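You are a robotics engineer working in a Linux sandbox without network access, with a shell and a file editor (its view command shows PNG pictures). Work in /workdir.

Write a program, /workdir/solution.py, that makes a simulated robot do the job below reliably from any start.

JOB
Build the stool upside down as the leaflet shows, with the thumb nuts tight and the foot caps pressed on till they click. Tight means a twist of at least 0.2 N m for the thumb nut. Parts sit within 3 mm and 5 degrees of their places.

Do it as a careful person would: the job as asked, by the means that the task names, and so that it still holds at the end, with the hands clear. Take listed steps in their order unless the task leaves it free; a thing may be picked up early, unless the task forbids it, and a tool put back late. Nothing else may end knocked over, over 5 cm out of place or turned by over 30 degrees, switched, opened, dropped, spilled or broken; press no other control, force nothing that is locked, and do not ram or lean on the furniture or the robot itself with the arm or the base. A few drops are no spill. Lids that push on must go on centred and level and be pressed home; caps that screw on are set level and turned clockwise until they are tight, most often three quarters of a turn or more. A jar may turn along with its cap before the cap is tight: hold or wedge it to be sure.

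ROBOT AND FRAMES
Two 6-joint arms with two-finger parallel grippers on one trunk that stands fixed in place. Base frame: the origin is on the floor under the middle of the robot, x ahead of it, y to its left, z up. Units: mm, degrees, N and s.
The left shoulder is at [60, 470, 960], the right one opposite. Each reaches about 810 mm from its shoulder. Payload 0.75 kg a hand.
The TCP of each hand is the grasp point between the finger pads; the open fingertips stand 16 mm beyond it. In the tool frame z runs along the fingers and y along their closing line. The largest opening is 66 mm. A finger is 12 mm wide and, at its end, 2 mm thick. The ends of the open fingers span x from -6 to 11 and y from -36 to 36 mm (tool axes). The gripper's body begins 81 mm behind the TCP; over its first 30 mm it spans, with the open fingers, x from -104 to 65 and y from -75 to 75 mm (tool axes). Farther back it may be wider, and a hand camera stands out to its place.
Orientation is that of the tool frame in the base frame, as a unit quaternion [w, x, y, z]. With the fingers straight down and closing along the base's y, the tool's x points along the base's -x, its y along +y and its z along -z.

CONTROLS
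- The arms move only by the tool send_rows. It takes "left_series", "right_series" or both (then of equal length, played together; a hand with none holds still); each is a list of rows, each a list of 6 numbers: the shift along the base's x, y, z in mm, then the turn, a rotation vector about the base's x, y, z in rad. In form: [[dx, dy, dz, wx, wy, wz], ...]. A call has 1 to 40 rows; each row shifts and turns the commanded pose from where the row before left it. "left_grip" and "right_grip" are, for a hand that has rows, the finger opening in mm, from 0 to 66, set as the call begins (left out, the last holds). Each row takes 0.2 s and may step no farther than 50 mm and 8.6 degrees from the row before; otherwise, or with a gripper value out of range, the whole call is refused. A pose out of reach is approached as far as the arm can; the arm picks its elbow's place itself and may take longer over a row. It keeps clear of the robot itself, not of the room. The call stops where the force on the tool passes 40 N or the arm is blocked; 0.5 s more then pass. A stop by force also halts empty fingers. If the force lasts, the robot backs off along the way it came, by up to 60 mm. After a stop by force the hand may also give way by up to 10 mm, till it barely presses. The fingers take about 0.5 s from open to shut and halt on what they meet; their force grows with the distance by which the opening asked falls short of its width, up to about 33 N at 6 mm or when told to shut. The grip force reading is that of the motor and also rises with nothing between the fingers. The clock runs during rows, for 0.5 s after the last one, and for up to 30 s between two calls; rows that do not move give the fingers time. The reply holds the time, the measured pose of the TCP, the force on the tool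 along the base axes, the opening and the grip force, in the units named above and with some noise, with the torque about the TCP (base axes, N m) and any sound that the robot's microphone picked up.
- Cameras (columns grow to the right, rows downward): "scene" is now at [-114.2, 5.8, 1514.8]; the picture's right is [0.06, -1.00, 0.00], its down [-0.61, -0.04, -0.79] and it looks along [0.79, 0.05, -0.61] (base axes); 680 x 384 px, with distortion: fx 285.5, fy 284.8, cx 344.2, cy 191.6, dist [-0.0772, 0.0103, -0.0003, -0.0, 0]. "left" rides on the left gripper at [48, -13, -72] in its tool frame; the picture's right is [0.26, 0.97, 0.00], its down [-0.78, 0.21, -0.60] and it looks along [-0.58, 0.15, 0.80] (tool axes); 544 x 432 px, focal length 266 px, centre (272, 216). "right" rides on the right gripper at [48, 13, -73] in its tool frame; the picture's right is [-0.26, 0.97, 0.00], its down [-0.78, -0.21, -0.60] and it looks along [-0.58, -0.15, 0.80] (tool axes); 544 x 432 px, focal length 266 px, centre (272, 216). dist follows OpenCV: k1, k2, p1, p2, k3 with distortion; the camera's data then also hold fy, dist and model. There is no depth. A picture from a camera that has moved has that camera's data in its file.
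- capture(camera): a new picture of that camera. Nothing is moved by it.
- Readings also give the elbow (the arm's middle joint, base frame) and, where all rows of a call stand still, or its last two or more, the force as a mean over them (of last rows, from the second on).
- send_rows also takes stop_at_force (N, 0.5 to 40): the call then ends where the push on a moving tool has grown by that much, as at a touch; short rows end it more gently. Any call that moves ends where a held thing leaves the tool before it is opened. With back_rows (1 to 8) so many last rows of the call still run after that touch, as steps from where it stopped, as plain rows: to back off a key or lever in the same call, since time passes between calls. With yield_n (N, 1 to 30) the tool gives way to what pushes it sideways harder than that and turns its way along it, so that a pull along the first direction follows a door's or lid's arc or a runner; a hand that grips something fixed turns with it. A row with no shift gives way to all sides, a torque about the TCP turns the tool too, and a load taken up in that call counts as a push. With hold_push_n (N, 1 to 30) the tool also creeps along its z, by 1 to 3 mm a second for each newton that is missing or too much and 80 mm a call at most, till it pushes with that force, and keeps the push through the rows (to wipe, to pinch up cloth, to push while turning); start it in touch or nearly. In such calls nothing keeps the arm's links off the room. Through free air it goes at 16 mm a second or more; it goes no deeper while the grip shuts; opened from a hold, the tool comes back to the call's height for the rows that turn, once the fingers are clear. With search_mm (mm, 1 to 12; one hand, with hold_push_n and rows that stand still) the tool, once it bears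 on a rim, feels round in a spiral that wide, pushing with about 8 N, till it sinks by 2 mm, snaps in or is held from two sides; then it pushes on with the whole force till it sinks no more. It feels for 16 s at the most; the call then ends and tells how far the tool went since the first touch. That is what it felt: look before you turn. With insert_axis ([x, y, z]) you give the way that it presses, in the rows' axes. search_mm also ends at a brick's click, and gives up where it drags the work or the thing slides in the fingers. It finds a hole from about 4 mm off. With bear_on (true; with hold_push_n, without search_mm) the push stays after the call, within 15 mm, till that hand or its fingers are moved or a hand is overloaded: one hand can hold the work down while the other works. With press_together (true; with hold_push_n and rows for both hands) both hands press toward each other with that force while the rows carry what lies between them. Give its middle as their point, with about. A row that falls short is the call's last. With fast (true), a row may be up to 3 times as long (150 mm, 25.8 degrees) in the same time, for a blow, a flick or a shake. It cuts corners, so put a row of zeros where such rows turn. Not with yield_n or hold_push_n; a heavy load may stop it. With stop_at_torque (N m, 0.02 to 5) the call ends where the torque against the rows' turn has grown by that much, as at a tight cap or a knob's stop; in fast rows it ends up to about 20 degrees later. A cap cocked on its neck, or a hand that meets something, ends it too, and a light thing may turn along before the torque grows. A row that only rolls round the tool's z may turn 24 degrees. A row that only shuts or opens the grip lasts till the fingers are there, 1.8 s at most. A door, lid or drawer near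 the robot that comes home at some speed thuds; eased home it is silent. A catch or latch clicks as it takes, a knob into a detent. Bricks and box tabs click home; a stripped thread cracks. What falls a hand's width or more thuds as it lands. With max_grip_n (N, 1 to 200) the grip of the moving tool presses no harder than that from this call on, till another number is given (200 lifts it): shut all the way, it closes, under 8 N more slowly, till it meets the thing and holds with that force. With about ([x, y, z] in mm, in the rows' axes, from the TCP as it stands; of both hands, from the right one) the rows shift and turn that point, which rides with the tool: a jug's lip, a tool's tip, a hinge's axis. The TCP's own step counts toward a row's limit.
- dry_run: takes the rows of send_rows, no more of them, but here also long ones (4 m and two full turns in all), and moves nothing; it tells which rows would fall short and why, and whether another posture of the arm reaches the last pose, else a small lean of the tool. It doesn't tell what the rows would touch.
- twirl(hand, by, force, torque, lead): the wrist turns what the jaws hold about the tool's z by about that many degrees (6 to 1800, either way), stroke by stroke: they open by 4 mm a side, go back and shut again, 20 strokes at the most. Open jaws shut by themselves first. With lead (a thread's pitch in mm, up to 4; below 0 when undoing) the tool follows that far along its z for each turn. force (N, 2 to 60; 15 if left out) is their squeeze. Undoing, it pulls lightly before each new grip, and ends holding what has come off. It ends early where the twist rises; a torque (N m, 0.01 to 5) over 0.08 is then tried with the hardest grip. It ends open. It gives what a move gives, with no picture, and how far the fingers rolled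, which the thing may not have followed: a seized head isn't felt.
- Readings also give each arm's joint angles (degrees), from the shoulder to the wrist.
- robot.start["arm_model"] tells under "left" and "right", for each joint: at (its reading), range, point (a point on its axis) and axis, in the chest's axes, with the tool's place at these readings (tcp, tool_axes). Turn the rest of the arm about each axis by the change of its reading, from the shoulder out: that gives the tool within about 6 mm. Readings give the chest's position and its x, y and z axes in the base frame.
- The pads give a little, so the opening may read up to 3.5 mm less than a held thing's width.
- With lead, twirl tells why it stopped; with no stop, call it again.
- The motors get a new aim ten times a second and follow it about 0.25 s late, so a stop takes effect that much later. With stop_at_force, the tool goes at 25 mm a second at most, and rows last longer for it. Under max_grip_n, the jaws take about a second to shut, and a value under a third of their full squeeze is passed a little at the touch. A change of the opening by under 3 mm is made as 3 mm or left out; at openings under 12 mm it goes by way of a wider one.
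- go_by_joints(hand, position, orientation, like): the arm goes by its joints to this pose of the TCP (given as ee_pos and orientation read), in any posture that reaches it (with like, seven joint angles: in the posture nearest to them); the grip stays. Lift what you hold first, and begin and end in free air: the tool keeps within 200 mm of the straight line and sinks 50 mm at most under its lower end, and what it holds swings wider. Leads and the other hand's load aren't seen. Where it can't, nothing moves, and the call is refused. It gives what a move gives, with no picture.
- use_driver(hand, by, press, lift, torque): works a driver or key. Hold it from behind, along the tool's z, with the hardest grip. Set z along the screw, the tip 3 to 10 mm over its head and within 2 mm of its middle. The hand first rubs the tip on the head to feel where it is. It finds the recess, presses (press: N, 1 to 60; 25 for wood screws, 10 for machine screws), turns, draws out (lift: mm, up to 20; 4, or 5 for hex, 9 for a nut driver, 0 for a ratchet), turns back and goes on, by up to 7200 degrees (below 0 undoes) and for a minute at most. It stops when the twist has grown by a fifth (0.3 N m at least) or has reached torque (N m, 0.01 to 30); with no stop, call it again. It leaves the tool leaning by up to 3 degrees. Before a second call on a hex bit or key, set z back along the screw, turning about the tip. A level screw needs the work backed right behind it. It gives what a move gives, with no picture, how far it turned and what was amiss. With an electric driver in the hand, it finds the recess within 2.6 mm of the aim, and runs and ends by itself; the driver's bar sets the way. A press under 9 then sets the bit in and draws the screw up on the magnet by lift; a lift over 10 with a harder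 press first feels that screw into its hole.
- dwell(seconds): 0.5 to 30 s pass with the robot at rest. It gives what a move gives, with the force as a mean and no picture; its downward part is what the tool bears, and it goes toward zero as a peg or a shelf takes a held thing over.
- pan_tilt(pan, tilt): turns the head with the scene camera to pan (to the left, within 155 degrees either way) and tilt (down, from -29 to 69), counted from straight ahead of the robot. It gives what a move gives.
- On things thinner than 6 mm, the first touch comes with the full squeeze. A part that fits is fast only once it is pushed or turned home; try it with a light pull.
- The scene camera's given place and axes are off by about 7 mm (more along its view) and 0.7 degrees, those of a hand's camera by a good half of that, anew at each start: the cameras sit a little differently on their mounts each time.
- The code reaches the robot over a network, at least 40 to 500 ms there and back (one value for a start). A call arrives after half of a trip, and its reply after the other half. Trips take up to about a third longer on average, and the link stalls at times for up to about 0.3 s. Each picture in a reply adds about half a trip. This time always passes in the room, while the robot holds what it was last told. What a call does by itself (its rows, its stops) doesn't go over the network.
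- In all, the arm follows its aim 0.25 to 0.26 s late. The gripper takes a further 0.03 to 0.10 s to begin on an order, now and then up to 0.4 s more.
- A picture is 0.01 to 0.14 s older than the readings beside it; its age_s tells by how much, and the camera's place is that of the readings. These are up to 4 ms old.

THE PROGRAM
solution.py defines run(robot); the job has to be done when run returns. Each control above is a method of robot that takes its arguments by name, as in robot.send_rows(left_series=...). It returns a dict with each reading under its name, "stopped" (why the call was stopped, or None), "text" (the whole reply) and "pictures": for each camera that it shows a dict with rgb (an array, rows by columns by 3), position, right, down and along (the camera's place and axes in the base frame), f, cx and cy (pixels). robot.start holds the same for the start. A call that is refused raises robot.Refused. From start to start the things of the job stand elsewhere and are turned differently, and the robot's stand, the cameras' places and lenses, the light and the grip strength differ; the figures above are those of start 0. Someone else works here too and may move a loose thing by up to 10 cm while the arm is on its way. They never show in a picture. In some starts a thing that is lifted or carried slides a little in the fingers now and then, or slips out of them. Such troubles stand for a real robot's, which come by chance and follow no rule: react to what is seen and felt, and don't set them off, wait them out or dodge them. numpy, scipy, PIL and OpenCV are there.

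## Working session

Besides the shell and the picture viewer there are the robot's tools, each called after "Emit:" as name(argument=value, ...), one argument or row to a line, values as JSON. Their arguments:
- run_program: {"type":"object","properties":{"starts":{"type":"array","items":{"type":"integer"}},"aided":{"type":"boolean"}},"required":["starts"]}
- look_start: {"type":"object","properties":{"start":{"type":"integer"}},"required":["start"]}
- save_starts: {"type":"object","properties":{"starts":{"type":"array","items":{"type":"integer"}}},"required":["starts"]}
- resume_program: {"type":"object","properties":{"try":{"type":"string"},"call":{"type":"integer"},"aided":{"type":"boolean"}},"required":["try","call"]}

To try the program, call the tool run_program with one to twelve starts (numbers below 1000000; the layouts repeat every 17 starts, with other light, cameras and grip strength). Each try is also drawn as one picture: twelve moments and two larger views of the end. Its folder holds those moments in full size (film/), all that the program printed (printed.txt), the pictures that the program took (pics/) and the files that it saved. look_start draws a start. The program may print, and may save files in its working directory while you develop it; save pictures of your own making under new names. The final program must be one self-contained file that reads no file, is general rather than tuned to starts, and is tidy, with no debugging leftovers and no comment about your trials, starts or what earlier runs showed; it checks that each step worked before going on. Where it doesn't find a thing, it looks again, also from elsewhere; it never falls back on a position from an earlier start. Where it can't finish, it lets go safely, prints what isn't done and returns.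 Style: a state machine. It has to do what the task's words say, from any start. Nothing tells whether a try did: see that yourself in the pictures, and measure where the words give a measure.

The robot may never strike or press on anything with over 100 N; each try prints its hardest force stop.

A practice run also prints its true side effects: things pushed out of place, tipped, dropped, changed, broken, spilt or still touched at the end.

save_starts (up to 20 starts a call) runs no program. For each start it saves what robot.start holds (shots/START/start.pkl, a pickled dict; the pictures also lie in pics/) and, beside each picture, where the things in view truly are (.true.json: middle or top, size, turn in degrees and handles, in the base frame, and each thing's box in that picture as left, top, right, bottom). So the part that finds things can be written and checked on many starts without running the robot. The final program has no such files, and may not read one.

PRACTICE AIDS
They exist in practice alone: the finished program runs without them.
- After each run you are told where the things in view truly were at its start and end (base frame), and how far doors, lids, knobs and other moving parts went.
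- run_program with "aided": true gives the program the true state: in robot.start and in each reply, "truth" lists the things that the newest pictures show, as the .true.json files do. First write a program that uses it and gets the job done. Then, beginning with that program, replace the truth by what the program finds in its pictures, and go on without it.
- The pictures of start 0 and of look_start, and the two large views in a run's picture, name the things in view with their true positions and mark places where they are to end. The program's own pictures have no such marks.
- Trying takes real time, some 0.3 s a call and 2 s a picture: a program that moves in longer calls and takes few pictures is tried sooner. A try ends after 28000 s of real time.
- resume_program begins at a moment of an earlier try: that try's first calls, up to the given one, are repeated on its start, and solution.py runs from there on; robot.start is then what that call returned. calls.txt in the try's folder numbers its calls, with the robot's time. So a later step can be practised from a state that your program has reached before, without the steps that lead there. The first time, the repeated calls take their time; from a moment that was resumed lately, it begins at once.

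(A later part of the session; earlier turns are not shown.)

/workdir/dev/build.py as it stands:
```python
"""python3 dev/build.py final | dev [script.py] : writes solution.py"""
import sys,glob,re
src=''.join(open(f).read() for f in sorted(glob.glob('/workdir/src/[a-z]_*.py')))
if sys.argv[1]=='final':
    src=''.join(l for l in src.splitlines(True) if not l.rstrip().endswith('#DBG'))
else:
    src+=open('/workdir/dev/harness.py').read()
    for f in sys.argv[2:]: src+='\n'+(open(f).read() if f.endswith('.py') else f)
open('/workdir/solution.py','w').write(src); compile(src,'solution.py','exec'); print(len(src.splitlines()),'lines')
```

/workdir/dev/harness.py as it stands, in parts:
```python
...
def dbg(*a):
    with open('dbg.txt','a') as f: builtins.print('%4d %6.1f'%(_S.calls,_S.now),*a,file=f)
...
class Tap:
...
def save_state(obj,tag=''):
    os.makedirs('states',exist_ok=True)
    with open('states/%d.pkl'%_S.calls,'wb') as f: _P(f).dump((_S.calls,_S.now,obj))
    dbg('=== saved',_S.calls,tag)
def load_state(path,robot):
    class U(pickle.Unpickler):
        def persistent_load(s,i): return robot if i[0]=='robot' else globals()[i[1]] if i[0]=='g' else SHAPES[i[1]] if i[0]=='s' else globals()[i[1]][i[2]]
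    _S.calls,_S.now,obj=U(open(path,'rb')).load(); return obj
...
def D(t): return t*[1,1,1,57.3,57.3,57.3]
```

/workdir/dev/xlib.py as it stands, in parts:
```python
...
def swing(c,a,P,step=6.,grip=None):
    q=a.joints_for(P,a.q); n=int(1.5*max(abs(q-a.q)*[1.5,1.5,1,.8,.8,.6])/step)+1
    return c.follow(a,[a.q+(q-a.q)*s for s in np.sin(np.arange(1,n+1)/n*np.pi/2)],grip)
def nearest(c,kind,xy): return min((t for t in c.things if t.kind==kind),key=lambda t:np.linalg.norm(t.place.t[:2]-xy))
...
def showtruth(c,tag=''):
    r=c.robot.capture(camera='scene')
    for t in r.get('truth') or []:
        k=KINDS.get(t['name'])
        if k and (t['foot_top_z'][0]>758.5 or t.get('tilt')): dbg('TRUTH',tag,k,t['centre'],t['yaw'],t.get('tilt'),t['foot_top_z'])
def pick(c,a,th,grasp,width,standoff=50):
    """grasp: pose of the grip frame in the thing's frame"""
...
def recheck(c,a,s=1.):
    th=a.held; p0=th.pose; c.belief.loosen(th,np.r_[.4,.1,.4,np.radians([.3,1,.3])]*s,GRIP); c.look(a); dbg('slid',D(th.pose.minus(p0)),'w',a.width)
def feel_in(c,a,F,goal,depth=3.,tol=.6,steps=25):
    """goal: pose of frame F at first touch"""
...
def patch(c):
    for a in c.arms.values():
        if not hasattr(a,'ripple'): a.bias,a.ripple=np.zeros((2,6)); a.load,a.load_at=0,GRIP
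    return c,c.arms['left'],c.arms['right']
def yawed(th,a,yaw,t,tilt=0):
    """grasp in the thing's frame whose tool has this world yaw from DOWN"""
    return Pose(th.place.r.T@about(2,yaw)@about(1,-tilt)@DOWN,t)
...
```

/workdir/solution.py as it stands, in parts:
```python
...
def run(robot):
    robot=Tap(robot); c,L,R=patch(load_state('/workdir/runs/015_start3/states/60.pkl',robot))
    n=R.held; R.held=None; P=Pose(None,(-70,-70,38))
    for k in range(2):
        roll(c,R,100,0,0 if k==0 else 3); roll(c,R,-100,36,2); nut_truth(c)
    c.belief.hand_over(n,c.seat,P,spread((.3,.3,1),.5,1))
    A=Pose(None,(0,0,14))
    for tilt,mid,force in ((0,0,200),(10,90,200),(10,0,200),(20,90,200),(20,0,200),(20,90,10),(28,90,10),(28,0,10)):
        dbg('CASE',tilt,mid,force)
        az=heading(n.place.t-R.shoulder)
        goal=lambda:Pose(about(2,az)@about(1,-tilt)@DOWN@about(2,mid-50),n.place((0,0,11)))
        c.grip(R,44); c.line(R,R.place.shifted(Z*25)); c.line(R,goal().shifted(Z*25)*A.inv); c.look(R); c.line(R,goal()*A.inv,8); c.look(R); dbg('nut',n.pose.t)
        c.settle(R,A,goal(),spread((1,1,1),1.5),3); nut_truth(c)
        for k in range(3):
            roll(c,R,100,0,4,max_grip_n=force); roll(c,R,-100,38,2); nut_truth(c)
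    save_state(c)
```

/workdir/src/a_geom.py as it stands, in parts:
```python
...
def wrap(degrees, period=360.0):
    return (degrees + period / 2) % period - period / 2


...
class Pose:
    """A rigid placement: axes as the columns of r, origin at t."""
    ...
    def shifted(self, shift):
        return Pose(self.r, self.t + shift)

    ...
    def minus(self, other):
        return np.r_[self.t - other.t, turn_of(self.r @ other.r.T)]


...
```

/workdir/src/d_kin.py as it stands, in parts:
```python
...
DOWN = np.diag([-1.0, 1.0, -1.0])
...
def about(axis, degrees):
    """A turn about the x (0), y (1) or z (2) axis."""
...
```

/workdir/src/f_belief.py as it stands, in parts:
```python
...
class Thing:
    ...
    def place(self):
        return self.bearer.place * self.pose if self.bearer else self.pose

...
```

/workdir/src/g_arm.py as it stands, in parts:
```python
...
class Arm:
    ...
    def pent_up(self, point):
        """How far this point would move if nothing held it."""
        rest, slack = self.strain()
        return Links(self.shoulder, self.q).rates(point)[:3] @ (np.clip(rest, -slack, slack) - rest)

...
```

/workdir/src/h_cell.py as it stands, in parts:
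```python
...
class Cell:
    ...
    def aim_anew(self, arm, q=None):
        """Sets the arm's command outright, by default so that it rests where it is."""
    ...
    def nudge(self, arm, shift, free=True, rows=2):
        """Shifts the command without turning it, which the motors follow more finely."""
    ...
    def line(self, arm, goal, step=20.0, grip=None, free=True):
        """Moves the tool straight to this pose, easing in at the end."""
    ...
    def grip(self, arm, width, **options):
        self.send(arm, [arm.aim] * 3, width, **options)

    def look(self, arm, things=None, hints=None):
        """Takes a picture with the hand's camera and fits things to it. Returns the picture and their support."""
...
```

```bash
cd /workdir && grep -v "  follow\|nudge\|  joints\|  look" runs/016_start3/dbg.txt | cut -c1-170
```

```text
  61   81.2 roll 100 got 99.3 e6 -0.65 w 25.5 29.4 Tz -0.03 F [-4.6 -4.8  0.2] at [364.64 -36.91 785.41] 
  62   83.5 roll -100 got -99.0 e6 0.34 w 36.5 0.0 Tz 0.02 F [-0.5  0.2  2.2] at [364.84 -35.55 785.69] 
  63   83.5 TRUTH nut [364.0, -37.0, 786.0] 10.0 0 [778.0, 795.0] seat [430.0, 37.0, 761.0] -87.0
  64   86.1 roll 100 got 99.0 e6 -0.67 w 25.1 29.1 Tz -0.02 F [-4.6 -6.4  8. ] at [365.7  -37.95 784.83] 
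  65   88.4 roll -100 got -98.9 e6 0.44 w 36.1 0.1 Tz -0.00 F [-0.7 -1.4  0.5] at [365.62 -35.71 784.59] 
  66   88.4 TRUTH nut [364.0, -37.0, 786.0] -93.0 0 [777.0, 794.0] seat [430.0, 37.0, 761.0] -87.0
  66   88.4 CASE 0 0 200
  72   99.0 nut [-70.12 -70.02  37.05]
  76  102.5 TRUTH nut [364.0, -37.0, 786.0] -93.0 0 [777.0, 794.0] seat [430.0, 37.0, 761.0] -87.0
  77  105.3 roll 100 got 99.6 e6 -0.66 w 24.7 29.3 Tz -0.01 F [-1.2 -4.9  1.9] at [364.74 -36.2  786.09] 
  78  107.6 roll -100 got -98.6 e6 0.75 w 37.6 0.0 Tz 0.01 F [-1.6 -3.7  0.7] at [363.53 -35.96 786.65] 
  79  107.6 TRUTH nut [364.0, -37.0, 786.0] 168.0 0 [777.0, 794.0] seat [430.0, 37.0, 761.0] -87.0
  80  110.4 roll 100 got 98.5 e6 -0.77 w 24.7 29.0 Tz -0.04 F [-0.4 -3.6  2.8] at [365.62 -36.08 786.44] 
  81  112.6 roll -100 got -98.6 e6 0.62 w 37.6 0.0 Tz -0.00 F [-0.9 -1.7  0.9] at [363.52 -36.13 786.45] 
  82  112.6 TRUTH nut [364.0, -37.0, 785.0] 66.0 0 [777.0, 794.0] seat [430.0, 37.0, 761.0] -87.0
  83  115.6 roll 100 got 98.8 e6 -0.57 w 24.3 28.9 Tz -0.02 F [-2.5 -4.7  0. ] at [365.5  -36.18 786.13] 
  84  117.6 roll -100 got -99.0 e6 0.39 w 37.6 0.1 Tz 0.01 F [1.1 2.4 0.7] at [364.6  -35.01 785.48] 
  85  117.6 TRUTH nut [364.0, -37.0, 785.0] -33.0 0 [777.0, 794.0] seat [430.0, 37.0, 761.0] -87.0
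  85  117.6 CASE 10 90 200
  91  130.2 nut [-70.1  -69.9   36.82]
  95  133.8 TRUTH nut [364.0, -37.0, 785.0] -33.0 0 [777.0, 794.0] seat [430.0, 37.0, 761.0] -87.0
  96  136.8 roll 100 got 98.9 e6 -1.23 w 25.1 29.0 Tz -0.06 F [-4.4 -3.4  1.9] at [364.96 -37.03 786.86] 
  97  139.2 roll -100 got -99.0 e6 -0.26 w 38.0 0.1 Tz 0.01 F [-1.4 -1.9  0.9] at [364.8  -35.8  787.08] 
  98  139.2 TRUTH nut [364.0, -37.0, 785.0] -137.0 0 [776.0, 793.0] seat [430.0, 37.0, 761.0] -87.0
  99  142.0 roll 100 got 99.5 e6 -0.75 w 25.1 29.0 Tz -0.06 F [-4.2 -5.3  4.4] at [365.26 -38.07 786.44] 
 100  144.4 roll -100 got -98.9 e6 0.39 w 38.4 0.1 Tz 0.02 F [-1.3 -1.6  1.4] at [365.21 -36.06 786.76] 
 101  144.4 TRUTH nut [365.0, -37.0, 784.0] 123.0 0 [776.0, 793.0] seat [430.0, 37.0, 761.0] -87.0
 102  147.2 roll 100 got 99.0 e6 -0.66 w 25.1 28.9 Tz -0.06 F [-3.  -3.2  2.1] at [365.16 -37.45 786.3 ] 
 103  149.4 roll -100 got -98.9 e6 0.46 w 38.0 0.0 Tz -0.00 F [ 0.2 -1.4  1.1] at [365.22 -36.27 786.28] 
 104  149.4 TRUTH nut [365.0, -37.0, 784.0] 19.0 0 [776.0, 793.0] seat [430.0, 37.0, 761.0] -87.0
 104  149.4 CASE 10 0 200
 110  161.5 nut [-69.98 -69.95  36.45]
 114  165.0 TRUTH nut [365.0, -37.0, 784.0] 19.0 0 [776.0, 793.0] seat [430.0, 37.0, 761.0] -87.0
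 115  168.1 roll 100 got 99.2 e6 -1.00 w 25.1 28.0 Tz -0.11 F [1.9 0.3 1.8] at [367.45 -35.99 786.34] 
 116  170.3 roll -100 got -98.6 e6 0.40 w 38.0 0.1 Tz -0.02 F [0.2 0.1 0.7] at [364.14 -35.23 785.98] 
 117  170.3 TRUTH nut [365.0, -37.0, 784.0] -80.0 0 [775.0, 792.0] seat [431.0, 37.0, 761.0] -87.0
 118  173.1 roll 100 got 98.8 e6 -0.79 w 25.1 29.1 Tz -0.05 F [-1.  -2.8  5.4] at [366.6  -35.86 786.02] 
 119  175.6 roll -100 got -99.0 e6 0.21 w 38.0 0.1 Tz 0.01 F [-1.2 -1.1 -1.1] at [364.11 -35.76 785.58] 
 120  175.6 TRUTH nut [365.0, -37.0, 784.0] 180.0 0 [775.0, 792.0] seat [431.0, 37.0, 761.0] -87.0
 121  178.5 roll 100 got 99.2 e6 -0.55 w 25.1 28.9 Tz -0.12 F [ 0.2 -1.5  4.9] at [366.44 -36.05 785.92] 
 122  180.7 roll -100 got -99.0 e6 0.46 w 38.0 0.0 Tz -0.01 F [1.2 1.9 0.7] at [364.56 -35.34 785.25] 
 123  180.7 TRUTH nut [365.0, -37.0, 783.0] 84.0 0 [775.0, 792.0] seat [431.0, 37.0, 761.0] -87.0
 123  180.7 CASE 20 90 200
 129  193.0 nut [-70.06 -69.82  36.02]
 132  195.4 TRUTH nut [365.0, -37.0, 783.0] 84.0 0 [775.0, 792.0] seat [431.0, 37.0, 761.0] -87.0
 133  198.4 roll 100 got 99.9 e6 -0.56 w 25.8 29.1 Tz -0.06 F [-4.2 -6.3  5.4] at [365.31 -36.8  785.67] 
 134  200.8 roll -100 got -99.2 e6 0.23 w 38.0 0.1 Tz -0.02 F [0.2 0.3 0.3] at [364.43 -34.56 786.1 ] 
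 135  200.8 TRUTH nut [365.0, -36.0, 783.0] -20.0 0 [775.0, 792.0] seat [431.0, 38.0, 761.0] -87.0
 136  203.7 roll 100 got 98.5 e6 -1.26 w 25.8 28.8 Tz -0.08 F [-4.1 -5.8  6.5] at [364.75 -35.36 785.98] 
 137  205.7 roll -100 got -98.6 e6 0.13 w 37.6 0.0 Tz -0.03 F [0.5 0.2 0.5] at [364.06 -33.72 785.82] 
 138  205.7 TRUTH nut [365.0, -35.0, 783.0] -124.0 0 [774.0, 791.0] seat [431.0, 38.0, 761.0] -87.0
 139  208.5 roll 100 got 99.2 e6 -0.68 w 25.5 29.0 Tz -0.10 F [-4.3 -5.9  5.3] at [364.79 -35.31 785.42] 
 140  210.8 roll -100 got -98.7 e6 0.66 w 38.4 0.1 Tz 0.03 F [-0.1  0.3  1.2] at [364.11 -33.38 785.71] 
 141  210.8 TRUTH nut [364.0, -35.0, 782.0] 132.0 0 [774.0, 791.0] seat [431.0, 39.0, 761.0] -87.0
 141  210.8 CASE 20 0 200
 147  222.7 nut [-69.99 -69.85  35.78]
 148  222.7 TRUTH nut [364.0, -35.0, 782.0] 132.0 0 [774.0, 791.0] seat [431.0, 39.0, 761.0] -87.0
 149  225.9 roll 100 got 99.6 e6 -0.84 w 26.2 27.7 Tz -0.09 F [-0.3 -0.3  1.3] at [363.41 -34.73 784.29] 
 150  228.2 roll -100 got -98.6 e6 0.57 w 38.0 0.0 Tz -0.00 F [-0.7 -1.5  1.3] at [361.97 -37.35 781.59] 
 151  228.2 TRUTH nut [364.0, -35.0, 782.0] 42.0 0 [774.0, 791.0] seat [431.0, 39.0, 761.0] -87.0
 152  231.2 roll 100 got 98.4 e6 -1.08 w 25.8 28.7 Tz -0.14 F [0.7 2.5 3.7] at [361.54 -34.39 781.65] 
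 153  233.6 roll -100 got -98.4 e6 0.50 w 38.0 0.0 Tz -0.01 F [-0.4 -1.   0. ] at [361.74 -37.57 780.47] 
 154  233.6 TRUTH nut [364.0, -35.0, 782.0] -48.0 0 [773.0, 790.0] seat [430.0, 39.0, 761.0] -87.0
 155  236.4 roll 100 got 98.5 e6 -1.01 w 26.2 29.2 Tz -0.12 F [0.8 2.6 0.8] at [360.4  -34.27 780.52] 
 156  238.4 roll -100 got -98.5 e6 0.48 w 38.0 0.1 Tz 0.01 F [-0.6 -1.9  0.5] at [360.35 -36.95 779.47] 
 157  238.4 TRUTH nut [363.0, -35.0, 782.0] -138.0 0 [773.0, 790.0] seat [430.0, 38.0, 761.0] -87.0
 157  238.4 CASE 20 90 10
 163  250.6 nut [-70.01 -69.88  35.77]
 165  252.0 TRUTH nut [363.0, -35.0, 782.0] -138.0 0 [773.0, 790.0] seat [430.0, 38.0, 761.0] -87.0
 166  256.0 roll 100 got 99.8 e6 -0.22 w 26.2 7.8 Tz 0.02 F [-3.7 -2.8  1.5] at [363.77 -36.61 785.08] 
 167  258.3 roll -100 got -99.3 e6 0.46 w 38.4 0.1 Tz 0.03 F [-2.  -2.2  0.9] at [363.97 -36.31 784.85] 
 168  258.3 TRUTH nut [363.0, -35.0, 781.0] 128.0 0 [773.0, 790.0] seat [430.0, 38.0, 761.0] -87.0
 169  261.7 roll 100 got 99.3 e6 -0.29 w 26.6 8.0 Tz -0.01 F [-3.2 -4.   2.3] at [364.22 -38.83 783.75] 
 170  264.0 roll -100 got -99.9 e6 -0.23 w 38.4 0.0 Tz 0.01 F [-1.6 -1.4  0. ] at [364.09 -36.48 784.33] 
 171  264.0 TRUTH nut [363.0, -35.0, 781.0] 38.0 0 [773.0, 790.0] seat [430.0, 38.0, 761.0] -87.0
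 172  267.5 roll 100 got 99.9 e6 -0.29 w 26.6 8.3 Tz -0.00 F [-3.6 -1.8  0. ] at [363.94 -37.1  783.92] 
 173  269.5 roll -100 got -99.5 e6 0.23 w 37.6 0.0 Tz -0.02 F [-2.  -2.2  1. ] at [363.24 -37.   783.77] 
 174  269.5 TRUTH nut [363.0, -35.0, 781.0] -63.0 0 [772.0, 789.0] seat [430.0, 38.0, 761.0] -87.0
 174  269.5 CASE 28 90 10
 180  276.0 nut [-70.01 -69.87  35.76]
 183  278.4 TRUTH nut [363.0, -35.0, 781.0] -63.0 0 [772.0, 789.0] seat [430.0, 38.0, 761.0] -87.0
 184  282.3 roll 100 got 99.2 e6 -1.12 w 27.0 9.1 Tz -0.09 F [-0.4 -3.7  1.2] at [363.77 -36.68 782.58] 
 185  284.5 roll -100 got -98.7 e6 0.13 w 38.0 0.1 Tz -0.04 F [-0.5 -1.   0.2] at [362.34 -34.42 783.07] 
 186  284.5 TRUTH nut [363.0, -35.0, 781.0] -164.0 0 [772.0, 789.0] seat [430.0, 39.0, 761.0] -87.0
 187  288.2 roll 100 got 99.7 e6 -0.14 w 26.6 8.2 Tz -0.12 F [1.6 4.4 0.2] at [362.8  -31.57 784.46] 
 188  290.3 roll -100 got -100.1 e6 -0.23 w 38.4 0.0 Tz -0.00 F [0.1 0.5 0.3] at [361.82 -32.03 783.93] 
 189  290.3 TRUTH nut [363.0, -35.0, 780.0] 123.0 0 [772.0, 789.0] seat [430.0, 39.0, 761.0] -87.0
 190  293.9 roll 100 got 99.3 e6 -0.94 w 27.4 9.0 Tz -0.14 F [-0.5 -2.1  0.5] at [362.82 -35.31 781.8 ] 
 191  296.2 roll -100 got -99.7 e6 -0.63 w 38.4 0.2 Tz -0.03 F [0.6 0.3 0. ] at [362.18 -32.98 782.74] 
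 192  296.2 TRUTH nut [362.0, -32.0, 780.0] 121.0 0 [772.0, 789.0] seat [429.0, 41.0, 761.0] -88.0
 192  296.2 CASE 28 0 10
 198  308.0 nut [-70.01 -69.89  35.72]
 199  308.0 TRUTH nut [362.0, -32.0, 780.0] 121.0 0 [772.0, 789.0] seat [429.0, 41.0, 761.0] -88.0
 200  313.4     >> send_rows ['stopped in row 9 (right hand): the held thing left the tool; the commanded pose is now the measured one']
 200  313.4 roll 100 got 79.9 e6 -20.28 w 0.0 0.0 Tz -0.02 F [-1.  -1.1 -0.4] at [353.08 -35.86 778.1 ] stopped in row 9 (right hand): the held thing left the tool; the c
 201  315.6 roll -100 got -94.5 e6 -14.78 w 37.6 0.1 Tz 0.12 F [ 1.4 -9.4  0.5] at [358.93 -44.76 776.02] 
 202  315.6 TRUTH nut [365.0, -22.0, 780.0] 120.0 0 [772.0, 789.0] seat [434.0, 50.0, 761.0] -89.0
 203  320.4 roll 100 got 94.3 e6 -20.50 w 0.0 0.6 Tz 0.03 F [0.4 0.4 0.6] at [352.54 -35.55 777.96] 
 204  322.7 roll -100 got -94.8 e6 -15.30 w 37.6 0.0 Tz 0.09 F [ 0.6 -4.7 -0.4] at [359.01 -43.44 776.62] 
 205  322.7 TRUTH nut [365.0, -21.0, 780.0] 120.0 0 [772.0, 789.0] seat [433.0, 51.0, 761.0] -89.0
 206  327.3 roll 100 got 94.2 e6 -21.15 w 0.0 0.0 Tz -0.06 F [1.8 1.8 0.5] at [352.53 -33.63 778.74] 
 207  329.6 roll -100 got -94.4 e6 -15.52 w 37.6 0.1 Tz 0.10 F [ 1.7 -5.6  1.6] at [358.   -42.93 776.51] 
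 208  329.6 TRUTH nut [364.0, -20.0, 780.0] 119.0 0 [772.0, 789.0] seat [433.0, 51.0, 761.0] -89.0
 208  329.6 === saved 208 
```

```bash
cd /workdir
cat > dev/x2.py <<'EOF'
def run(robot):
    robot=Tap(robot); c,L,R=patch(load_state('/workdir/runs/015_start3/states/60.pkl',robot))
    n=R.held; R.held=None; A=Pose(None,(0,0,14))
    # cap on a leg that stands on the table
    leg=nearest(c,'leg',(565,345)); cap=nearest(c,'cap',(349,544))
    swing(c,L,Pose(DOWN,[330,420,1000])); c.look(L)
    yaw=wrap(cap.place.yaw,90)
    pick(c,L,cap,yawed(cap,L,yaw,(0,0,14)),36,30)
    c.line(L,L.place.shifted(Z*40),10); recheck(c,L,2); c.line(L,L.place.shifted(Z*190),20)
    F=lambda:cap.pose; y0=cap.place.yaw
    goal=lambda up:Pose(about(2,y0+wrap(leg.place.yaw-y0,90)),leg.place((0,0,178+up)))
    c.line(L,goal(30)*F().inv,15); recheck(c,L,2)
    c.line(L,goal(6)*F().inv,8); recheck(c,L); save_state(c)
    dbg('RESULT',feel_in(c,L,F(),goal(0),steps=7)); recheck(c,L,2); showtruth(c); save_state(c)
    for k in range(12):
        c.nudge(L,-6*Z,False,3); dbg('at',D((L.place*F()).minus(goal(0))),L.pent_up(L.place.t),L.force,L.width)
        if k%3==2: recheck(c,L,4); showtruth(c)
    c.aim_anew(L); c.grip(L,40); c.line(L,L.place.shifted(Z*50)); showtruth(c); save_state(c)
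EOF
python3 dev/build.py dev dev/xlib.py dev/x2.py
```

```text
1057 lines
```

Emit:
resume_program(
  try="015_start3",
  call=60,
  aided=true,
)

```text
start 3: the program ran to its end; ended at 139 s after 53 calls; force stops 0; side effects: st nut2 is still touched; picture: runs/017_start3/film.png
truly, at the start (base frame, mm): stool seat middle [430.0, 37.0, 761.0], turned -87.0 degrees; tie strap middle [382.0, 334.0, 756.0], turned -89.0 degrees; tie strap middle [436.0, 335.0, 756.0], turned -89.0 degrees; gold stool leg middle [522.0, 309.0, 829.0], turned 175.0 degrees; washer middle [390.0, -175.0, 759.0], turned -90.0 degrees; gold stool leg middle [681.0, 507.0, 829.0], turned -47.0 degrees; washer middle [390.0, -225.0, 759.0], turned -90.0 degrees; gold stool leg middle [641.0, -288.0, 829.0], turned -15.0 degrees; washer middle [390.0, -275.0, 759.0], turned -90.0 degrees; gold stool leg middle [490.0, -311.0, 829.0], turned 36.0 degrees; washer middle [390.0, -325.0, 759.0], turned -90.0 degrees; thumb nut middle [440.0, -426.0, 748.0], turned 72.0 degrees; foot cap middle [349.0, 544.0, 752.0], turned -31.0 degrees; thumb nut middle [451.0, -176.0, 748.0], turned -174.0 degrees; foot cap middle [460.0, 475.0, 752.0], turned 128.0 degrees; thumb nut middle [354.0, -388.0, 748.0], turned 109.0 degrees
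truly, at the end (base frame, mm): stool seat middle [430.0, 37.0, 761.0], turned -87.0 degrees; tie strap middle [382.0, 334.0, 756.0], turned -89.0 degrees; tie strap middle [436.0, 335.0, 756.0], turned -89.0 degrees; gold stool leg middle [522.0, 309.0, 829.0], turned 175.0 degrees; washer middle [390.0, -175.0, 759.0], turned -90.0 degrees; gold stool leg middle [681.0, 507.0, 829.0], turned -47.0 degrees; washer middle [365.0, -37.0, 763.0], turned -89.0 degrees; gold stool leg middle [641.0, -288.0, 829.0], turned -15.0 degrees; washer middle [390.0, -275.0, 759.0], turned -90.0 degrees; gold stool leg middle [490.0, -311.0, 829.0], turned 36.0 degrees; washer middle [390.0, -325.0, 759.0], turned -90.0 degrees; foot cap middle [565.0, 346.0, 912.0], turned -5.0 degrees; thumb nut middle [451.0, -176.0, 748.0], turned -174.0 degrees; foot cap middle [460.0, 475.0, 752.0], turned 128.0 degrees; thumb nut middle [364.0, -37.0, 786.0], turned 111.0 degrees; foot cap middle [499.0, 536.0, 752.0], turned 66.0 degrees
```

```bash
cd /workdir && grep -v "  follow\|nudge\|  joints\|TRUTH  \(washer\|nut\)" runs/017_start3/dbg.txt | cut -c1-190
```

```text
  62   81.8   look l [-3.7  -3.18 -0.13 -1.78  2.22 -3.59] strap 0.76 strap 0.76 leg 0.75 cap 0.64 cap 0.52
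  64   84.8   look l [ 1.66  0.05  0.43 -0.16  0.44  0.02] leg 0.80 leg 0.73 cap 0.52 cap 0.38
  66   87.0   look l [ 0.38  0.46  0.44  0.03  0.08 -0.04] leg 0.77 leg 0.69 cap 0.30 cap 0.37
  69   90.2   look l [ 0.23  0.63  0.19 -0.03  0.11 -0.16] leg 0.58 leg 0.82 cap 0.43 cap 0.59
  76   96.8   look l [-0.27  0.29 -0.06  0.01  0.06  0.02] leg 0.77 leg 0.80 cap 0.39 cap 0.43
  77   98.5 gripped 21.3 29.3 [ 0.67  0.45 -0.35  0.02  0.07  0.05]
  78   98.5   look l [-0.05 -0.03  0.04  0.    0.    0.  ] cap 0.17 cap 0.53
  78   98.5 in hand [ 0.76 -0.63 -0.08 -0.03 -0.27 -0.3 ]
  80  101.1   look l [-0.01  0.1   0.09 -0.05 -0.    0.01] leg 0.81 cap 0.35 cap 0.49
  80  101.1 slid [-1.48  0.62  0.64 -0.57 -2.84  0.15] w 21.3
  83  112.1   look l [ 2.8   2.4   2.35 -0.54 -0.1  -0.42] seat 0.86 leg 0.57 leg 0.70 cap 0.60
  83  112.1 slid [ 0.53  0.24  0.99 -0.31  1.53 -0.28] w 21.3
  85  114.3   look l [ 0.01 -0.16 -0.55 -0.07  0.01 -0.01] seat 0.96 leg 0.56 leg 0.69 cap 0.66
  85  114.3 slid [-0.11 -0.03  0.52  0.29  0.75  0.11] w 21.3
  85  114.3 === saved 85 
  85  114.3 feel 0 [-0.43 -0.95  5.12 -0.4   0.91 -0.52] pent [-0.   -0.01 -0.  ]
  86  115.7 feel 1 [-0.22 -0.5   5.61 -0.47  0.94 -0.46] pent [0.07 0.27 0.  ]
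  87  116.8 feel 2 [ 0.21 -0.01 -3.3  -0.46  0.72 -0.45] pent [-0.79  0.2  -1.25]
  87  116.8 RESULT True
  88  116.8   look l [ 0.25 -0.05 -0.11 -0.04 -0.01  0.02] seat 1.00 leg 0.56 leg 0.67 cap 0.67
  88  116.8 slid [-0.11  0.06  0.44 -0.19  0.68 -0.04] w 21.3
  89  116.8 TRUTH  cap [564.0, 345.0, 930.0] -5.0 2 [917.0, 942.0]
  89  116.8 === saved 89 
  90  118.6 at [ 1.18  0.46 -8.85 -0.22  0.93 -0.03] [0.01 0.   0.  ] [ 8.  -2.1  1.2] 21.3
  91  119.8 at [  1.32   0.67 -13.88  -0.23   0.77   0.12] [-0.04  0.02 -0.  ] [ 9.3 -2.6  0.8] 21.3
  92  121.0 at [  1.12   0.48 -17.3   -0.25   0.64   0.13] [-0.45  0.12 -0.6 ] [ 5.6 -2.6  1.1] 21.3
  93  121.0   look l [-0.16 -0.27 -0.16 -0.    0.    0.03] seat 0.95 leg 0.65 leg 0.67 cap 0.60
  93  121.0 slid [-0.12  0.03  0.22  0.04 -0.15 -0.02] w 21.3
  94  121.0 TRUTH  cap [565.0, 346.0, 916.0] -5.0 1 [904.0, 929.0]
  95  123.1 at [  1.41   0.33 -20.6   -0.38   0.3    0.16] [-1.41  0.37 -1.96] [ 4.5 -1.3  3.5] 21.3
  96  124.3 at [  1.68   0.4  -20.78  -0.5   -0.35   0.18] [-0.78  0.21 -1.  ] [ 4.5 -1.5  7.9] 21.3
  97  125.5 at [  2.95   0.2  -21.16  -0.57  -0.95   0.19] [-1.75  0.42 -2.59] [ 2.5 -0.2 12.1] 21.3
  98  125.5   look l [-0.19 -0.22  0.09 -0.01 -0.01 -0.04] seat 0.89 leg 0.64 leg 0.69 cap 0.67
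  98  125.5 slid [ 0.07 -0.07 -0.31  0.25 -0.23  0.15] w 21.3
  99  125.5 TRUTH  cap [566.0, 346.0, 913.0] -5.0 1 [901.0, 925.0]
 100  127.4 at [  3.43  -0.13 -20.95  -1.02  -1.82  -0.03] [-1.82  0.47 -4.05] [ 2.3 -0.4 14.9] 21.3
 101  128.6     >> send_rows ['heard: snap']
 101  128.6 at [  4.    -0.15 -21.71  -1.13  -2.25   0.06] [-2.07  0.53 -9.35] [ 0.9 -0.9 17.8] 21.3
 102  129.9 at [  6.38  -0.33 -21.85  -1.22  -2.99   0.08] [ -3.87   0.89 -15.37] [ 1.8 -0.9 20.7] 21.3
 103  129.9   look l [-0.3  -0.02  0.34  0.   -0.01 -0.03] seat 0.94 leg 0.53 leg 0.69 cap 0.57
 103  129.9 slid [ 0.5   0.05 -0.4  -0.43  0.58  0.44] w 21.3
 104  129.9 TRUTH  leg [524.0, 309.0, 830.0] 175.0 1 [740.0, 920.0]
 104  129.9 TRUTH  cap [569.0, 345.0, 912.0] -5.0 1 [900.0, 925.0]
 105  131.7 at [  7.95  -0.58 -21.78  -0.94  -3.43  -0.33] [ -5.12   1.18 -20.94] [ 2.1 -0.2 25.6] 21.3
 106  132.9 at [  9.68  -0.69 -21.99  -1.07  -4.07  -0.3 ] [ -6.48   1.47 -26.93] [ 1.9 -0.9 29.2] 21.3
 107  134.2 at [ 12.6   -0.82 -22.33  -1.27  -4.97  -0.19] [ -7.66   1.8  -32.77] [ 4.2 -0.1 32.6] 21.3
 108  134.2   look l [-0.22 -0.09  0.58  0.02  0.02 -0.1 ] seat 0.54 leg 0.43 leg 0.71 cap 0.51
 108  134.2 slid [ 1.44  0.13 -1.27 -0.03  5.5  -0.46] w 21.3
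 109  134.2 TRUTH  leg [527.0, 309.0, 831.0] 175.0 3 [740.0, 923.0]
 109  134.2 TRUTH  cap [574.0, 345.0, 912.0] -5.0 2 [900.0, 925.0]
 113  138.8 TRUTH  cap [565.0, 346.0, 912.0] -5.0 0 [900.0, 924.0]
 113  138.8 === saved 113 
```

```bash
cd /workdir && ls -la . src dev && wc -l src/*.py dev/*.py
```

```text
.:
total 92
drwxr-xr-x  9 agent agent  4096 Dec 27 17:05 .
drwxr-xr-x 22 root  root   4096 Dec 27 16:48 ..
drwxr-xr-x  2 agent agent  4096 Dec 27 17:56 dev
drwxr-xr-x  2 agent agent  4096 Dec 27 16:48 pics
drwxr-xr-x 36 agent agent  4096 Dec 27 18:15 runs
drwxr-xr-x 19 agent agent  4096 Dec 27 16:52 shots
-rw-r--r--  1 agent agent 51609 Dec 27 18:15 solution.py
drwxr-xr-x  2 agent agent  4096 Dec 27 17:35 src
drwxr-xr-x  3 agent agent  4096 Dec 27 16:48 start0
drwxr-xr-x  2 agent agent  4096 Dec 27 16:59 v

dev:
total 63132
drwxr-xr-x 2 agent agent     4096 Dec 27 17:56 .
drwxr-xr-x 9 agent agent     4096 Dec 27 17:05 ..
-rw-r--r-- 1 agent agent      813 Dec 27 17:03 an1.py
-rw-r--r-- 1 agent agent     2217 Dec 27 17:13 an2.py
-rw-r--r-- 1 agent agent      531 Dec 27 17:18 an3.py
-rw-r--r-- 1 agent agent      467 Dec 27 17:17 an4.py
-rw-r--r-- 1 agent agent     1009 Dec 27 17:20 an5.py
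-rw-r--r-- 1 agent agent      550 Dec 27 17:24 an6.py
-rw-r--r-- 1 agent agent     1314 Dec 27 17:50 an7.py
-rw-r--r-- 1 agent agent      594 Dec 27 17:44 an8.py
-rw-r--r-- 1 agent agent      570 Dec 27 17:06 ba1.py
-rw-r--r-- 1 agent agent     1148 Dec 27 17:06 ba2.py
-rw-r--r-- 1 agent agent   259758 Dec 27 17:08 ba3.pkl
-rw-r--r-- 1 agent agent     3375 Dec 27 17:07 ba3.py
-rw-r--r-- 1 agent agent     3068 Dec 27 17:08 ba3b.pkl
-rw-r--r-- 1 agent agent      667 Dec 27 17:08 ba4.py
-rw-r--r-- 1 agent agent     1876 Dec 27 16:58 base.py
-rw-r--r-- 1 agent agent     2504 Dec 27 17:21 base2.py
-rw-r--r-- 1 agent agent      535 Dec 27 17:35 build.py
-rw-r--r-- 1 agent agent     1392 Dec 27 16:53 e1.py
-rw-r--r-- 1 agent agent      329 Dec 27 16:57 e2.py
-rw-r--r-- 1 agent agent     2069 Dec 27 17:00 e3.py
-rw-r--r-- 1 agent agent     1438 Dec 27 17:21 e4.py
-rw-r--r-- 1 agent agent      296 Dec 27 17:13 f1.py
-rw-r--r-- 1 agent agent     1372 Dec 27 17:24 f2.py
-rw-r--r-- 1 agent agent     4069 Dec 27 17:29 f3.py
-rw-r--r-- 1 agent agent      984 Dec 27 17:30 f4.py
-rw-r--r-- 1 agent agent 64169869 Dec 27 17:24 fing.pkl
-rw-r--r-- 1 agent agent     3656 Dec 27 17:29 fing2.pkl
-rw-r--r-- 1 agent agent     2997 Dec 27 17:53 harness.py
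-rw-r--r-- 1 agent agent     1218 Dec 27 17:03 kin.py
-rw-r--r-- 1 agent agent     3124 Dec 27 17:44 lib.py
-rw-r--r-- 1 agent agent      744 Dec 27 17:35 mktruth.py
-rw-r--r-- 1 agent agent     2913 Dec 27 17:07 models.py
-rw-r--r-- 1 agent agent      934 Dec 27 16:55 mont.py
-rw-r--r-- 1 agent agent      750 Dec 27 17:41 plot.py
-rw-r--r-- 1 agent agent      425 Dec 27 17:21 t1.py
-rw-r--r-- 1 agent agent     1312 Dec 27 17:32 t2.py
-rw-r--r-- 1 agent agent     1257 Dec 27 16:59 topview.py
-rw-r--r-- 1 agent agent    43072 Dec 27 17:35 truth.pkl
-rw-r--r-- 1 agent agent     1199 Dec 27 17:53 x1.py
-rw-r--r-- 1 agent agent     1107 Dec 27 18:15 x2.py
-rw-r--r-- 1 agent agent     4249 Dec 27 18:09 xlib.py

src:
total 64
drwxr-xr-x 2 agent agent  4096 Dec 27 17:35 .
drwxr-xr-x 9 agent agent  4096 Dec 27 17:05 ..
-rw-r--r-- 1 agent agent  5711 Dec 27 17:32 a_geom.py
-rw-r--r-- 1 agent agent  5566 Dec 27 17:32 b_pic.py
-rw-r--r-- 1 agent agent  4032 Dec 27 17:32 c_fit.py
-rw-r--r-- 1 agent agent  3274 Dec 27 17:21 d_kin.py
-rw-r--r-- 1 agent agent  1932 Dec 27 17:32 e_parts.py
-rw-r--r-- 1 agent agent  6131 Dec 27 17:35 f_belief.py
-rw-r--r-- 1 agent agent 11081 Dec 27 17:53 g_arm.py
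-rw-r--r-- 1 agent agent  5527 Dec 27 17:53 h_cell.py
  170 src/a_geom.py
  105 src/b_pic.py
   73 src/c_fit.py
   67 src/d_kin.py
   38 src/e_parts.py
  132 src/f_belief.py
  216 src/g_arm.py
  114 src/h_cell.py
   15 dev/an1.py
   35 dev/an2.py
   10 dev/an3.py
    8 dev/an4.py
   14 dev/an5.py
    8 dev/an6.py
   21 dev/an7.py
   11 dev/an8.py
   14 dev/ba1.py
   18 dev/ba2.py
   56 dev/ba3.py
   11 dev/ba4.py
   35 dev/base.py
   41 dev/base2.py
    9 dev/build.py
   27 dev/e1.py
    9 dev/e2.py
   45 dev/e3.py
   26 dev/e4.py
    8 dev/f1.py
   22 dev/f2.py
   64 dev/f3.py
   14 dev/f4.py
   51 dev/harness.py
   26 dev/kin.py
   57 dev/lib.py
   16 dev/mktruth.py
   34 dev/models.py
   19 dev/mont.py
   12 dev/plot.py
    7 dev/t1.py
   22 dev/t2.py
   23 dev/topview.py
   24 dev/x1.py
   18 dev/x2.py
   71 dev/xlib.py
 1816 total
```

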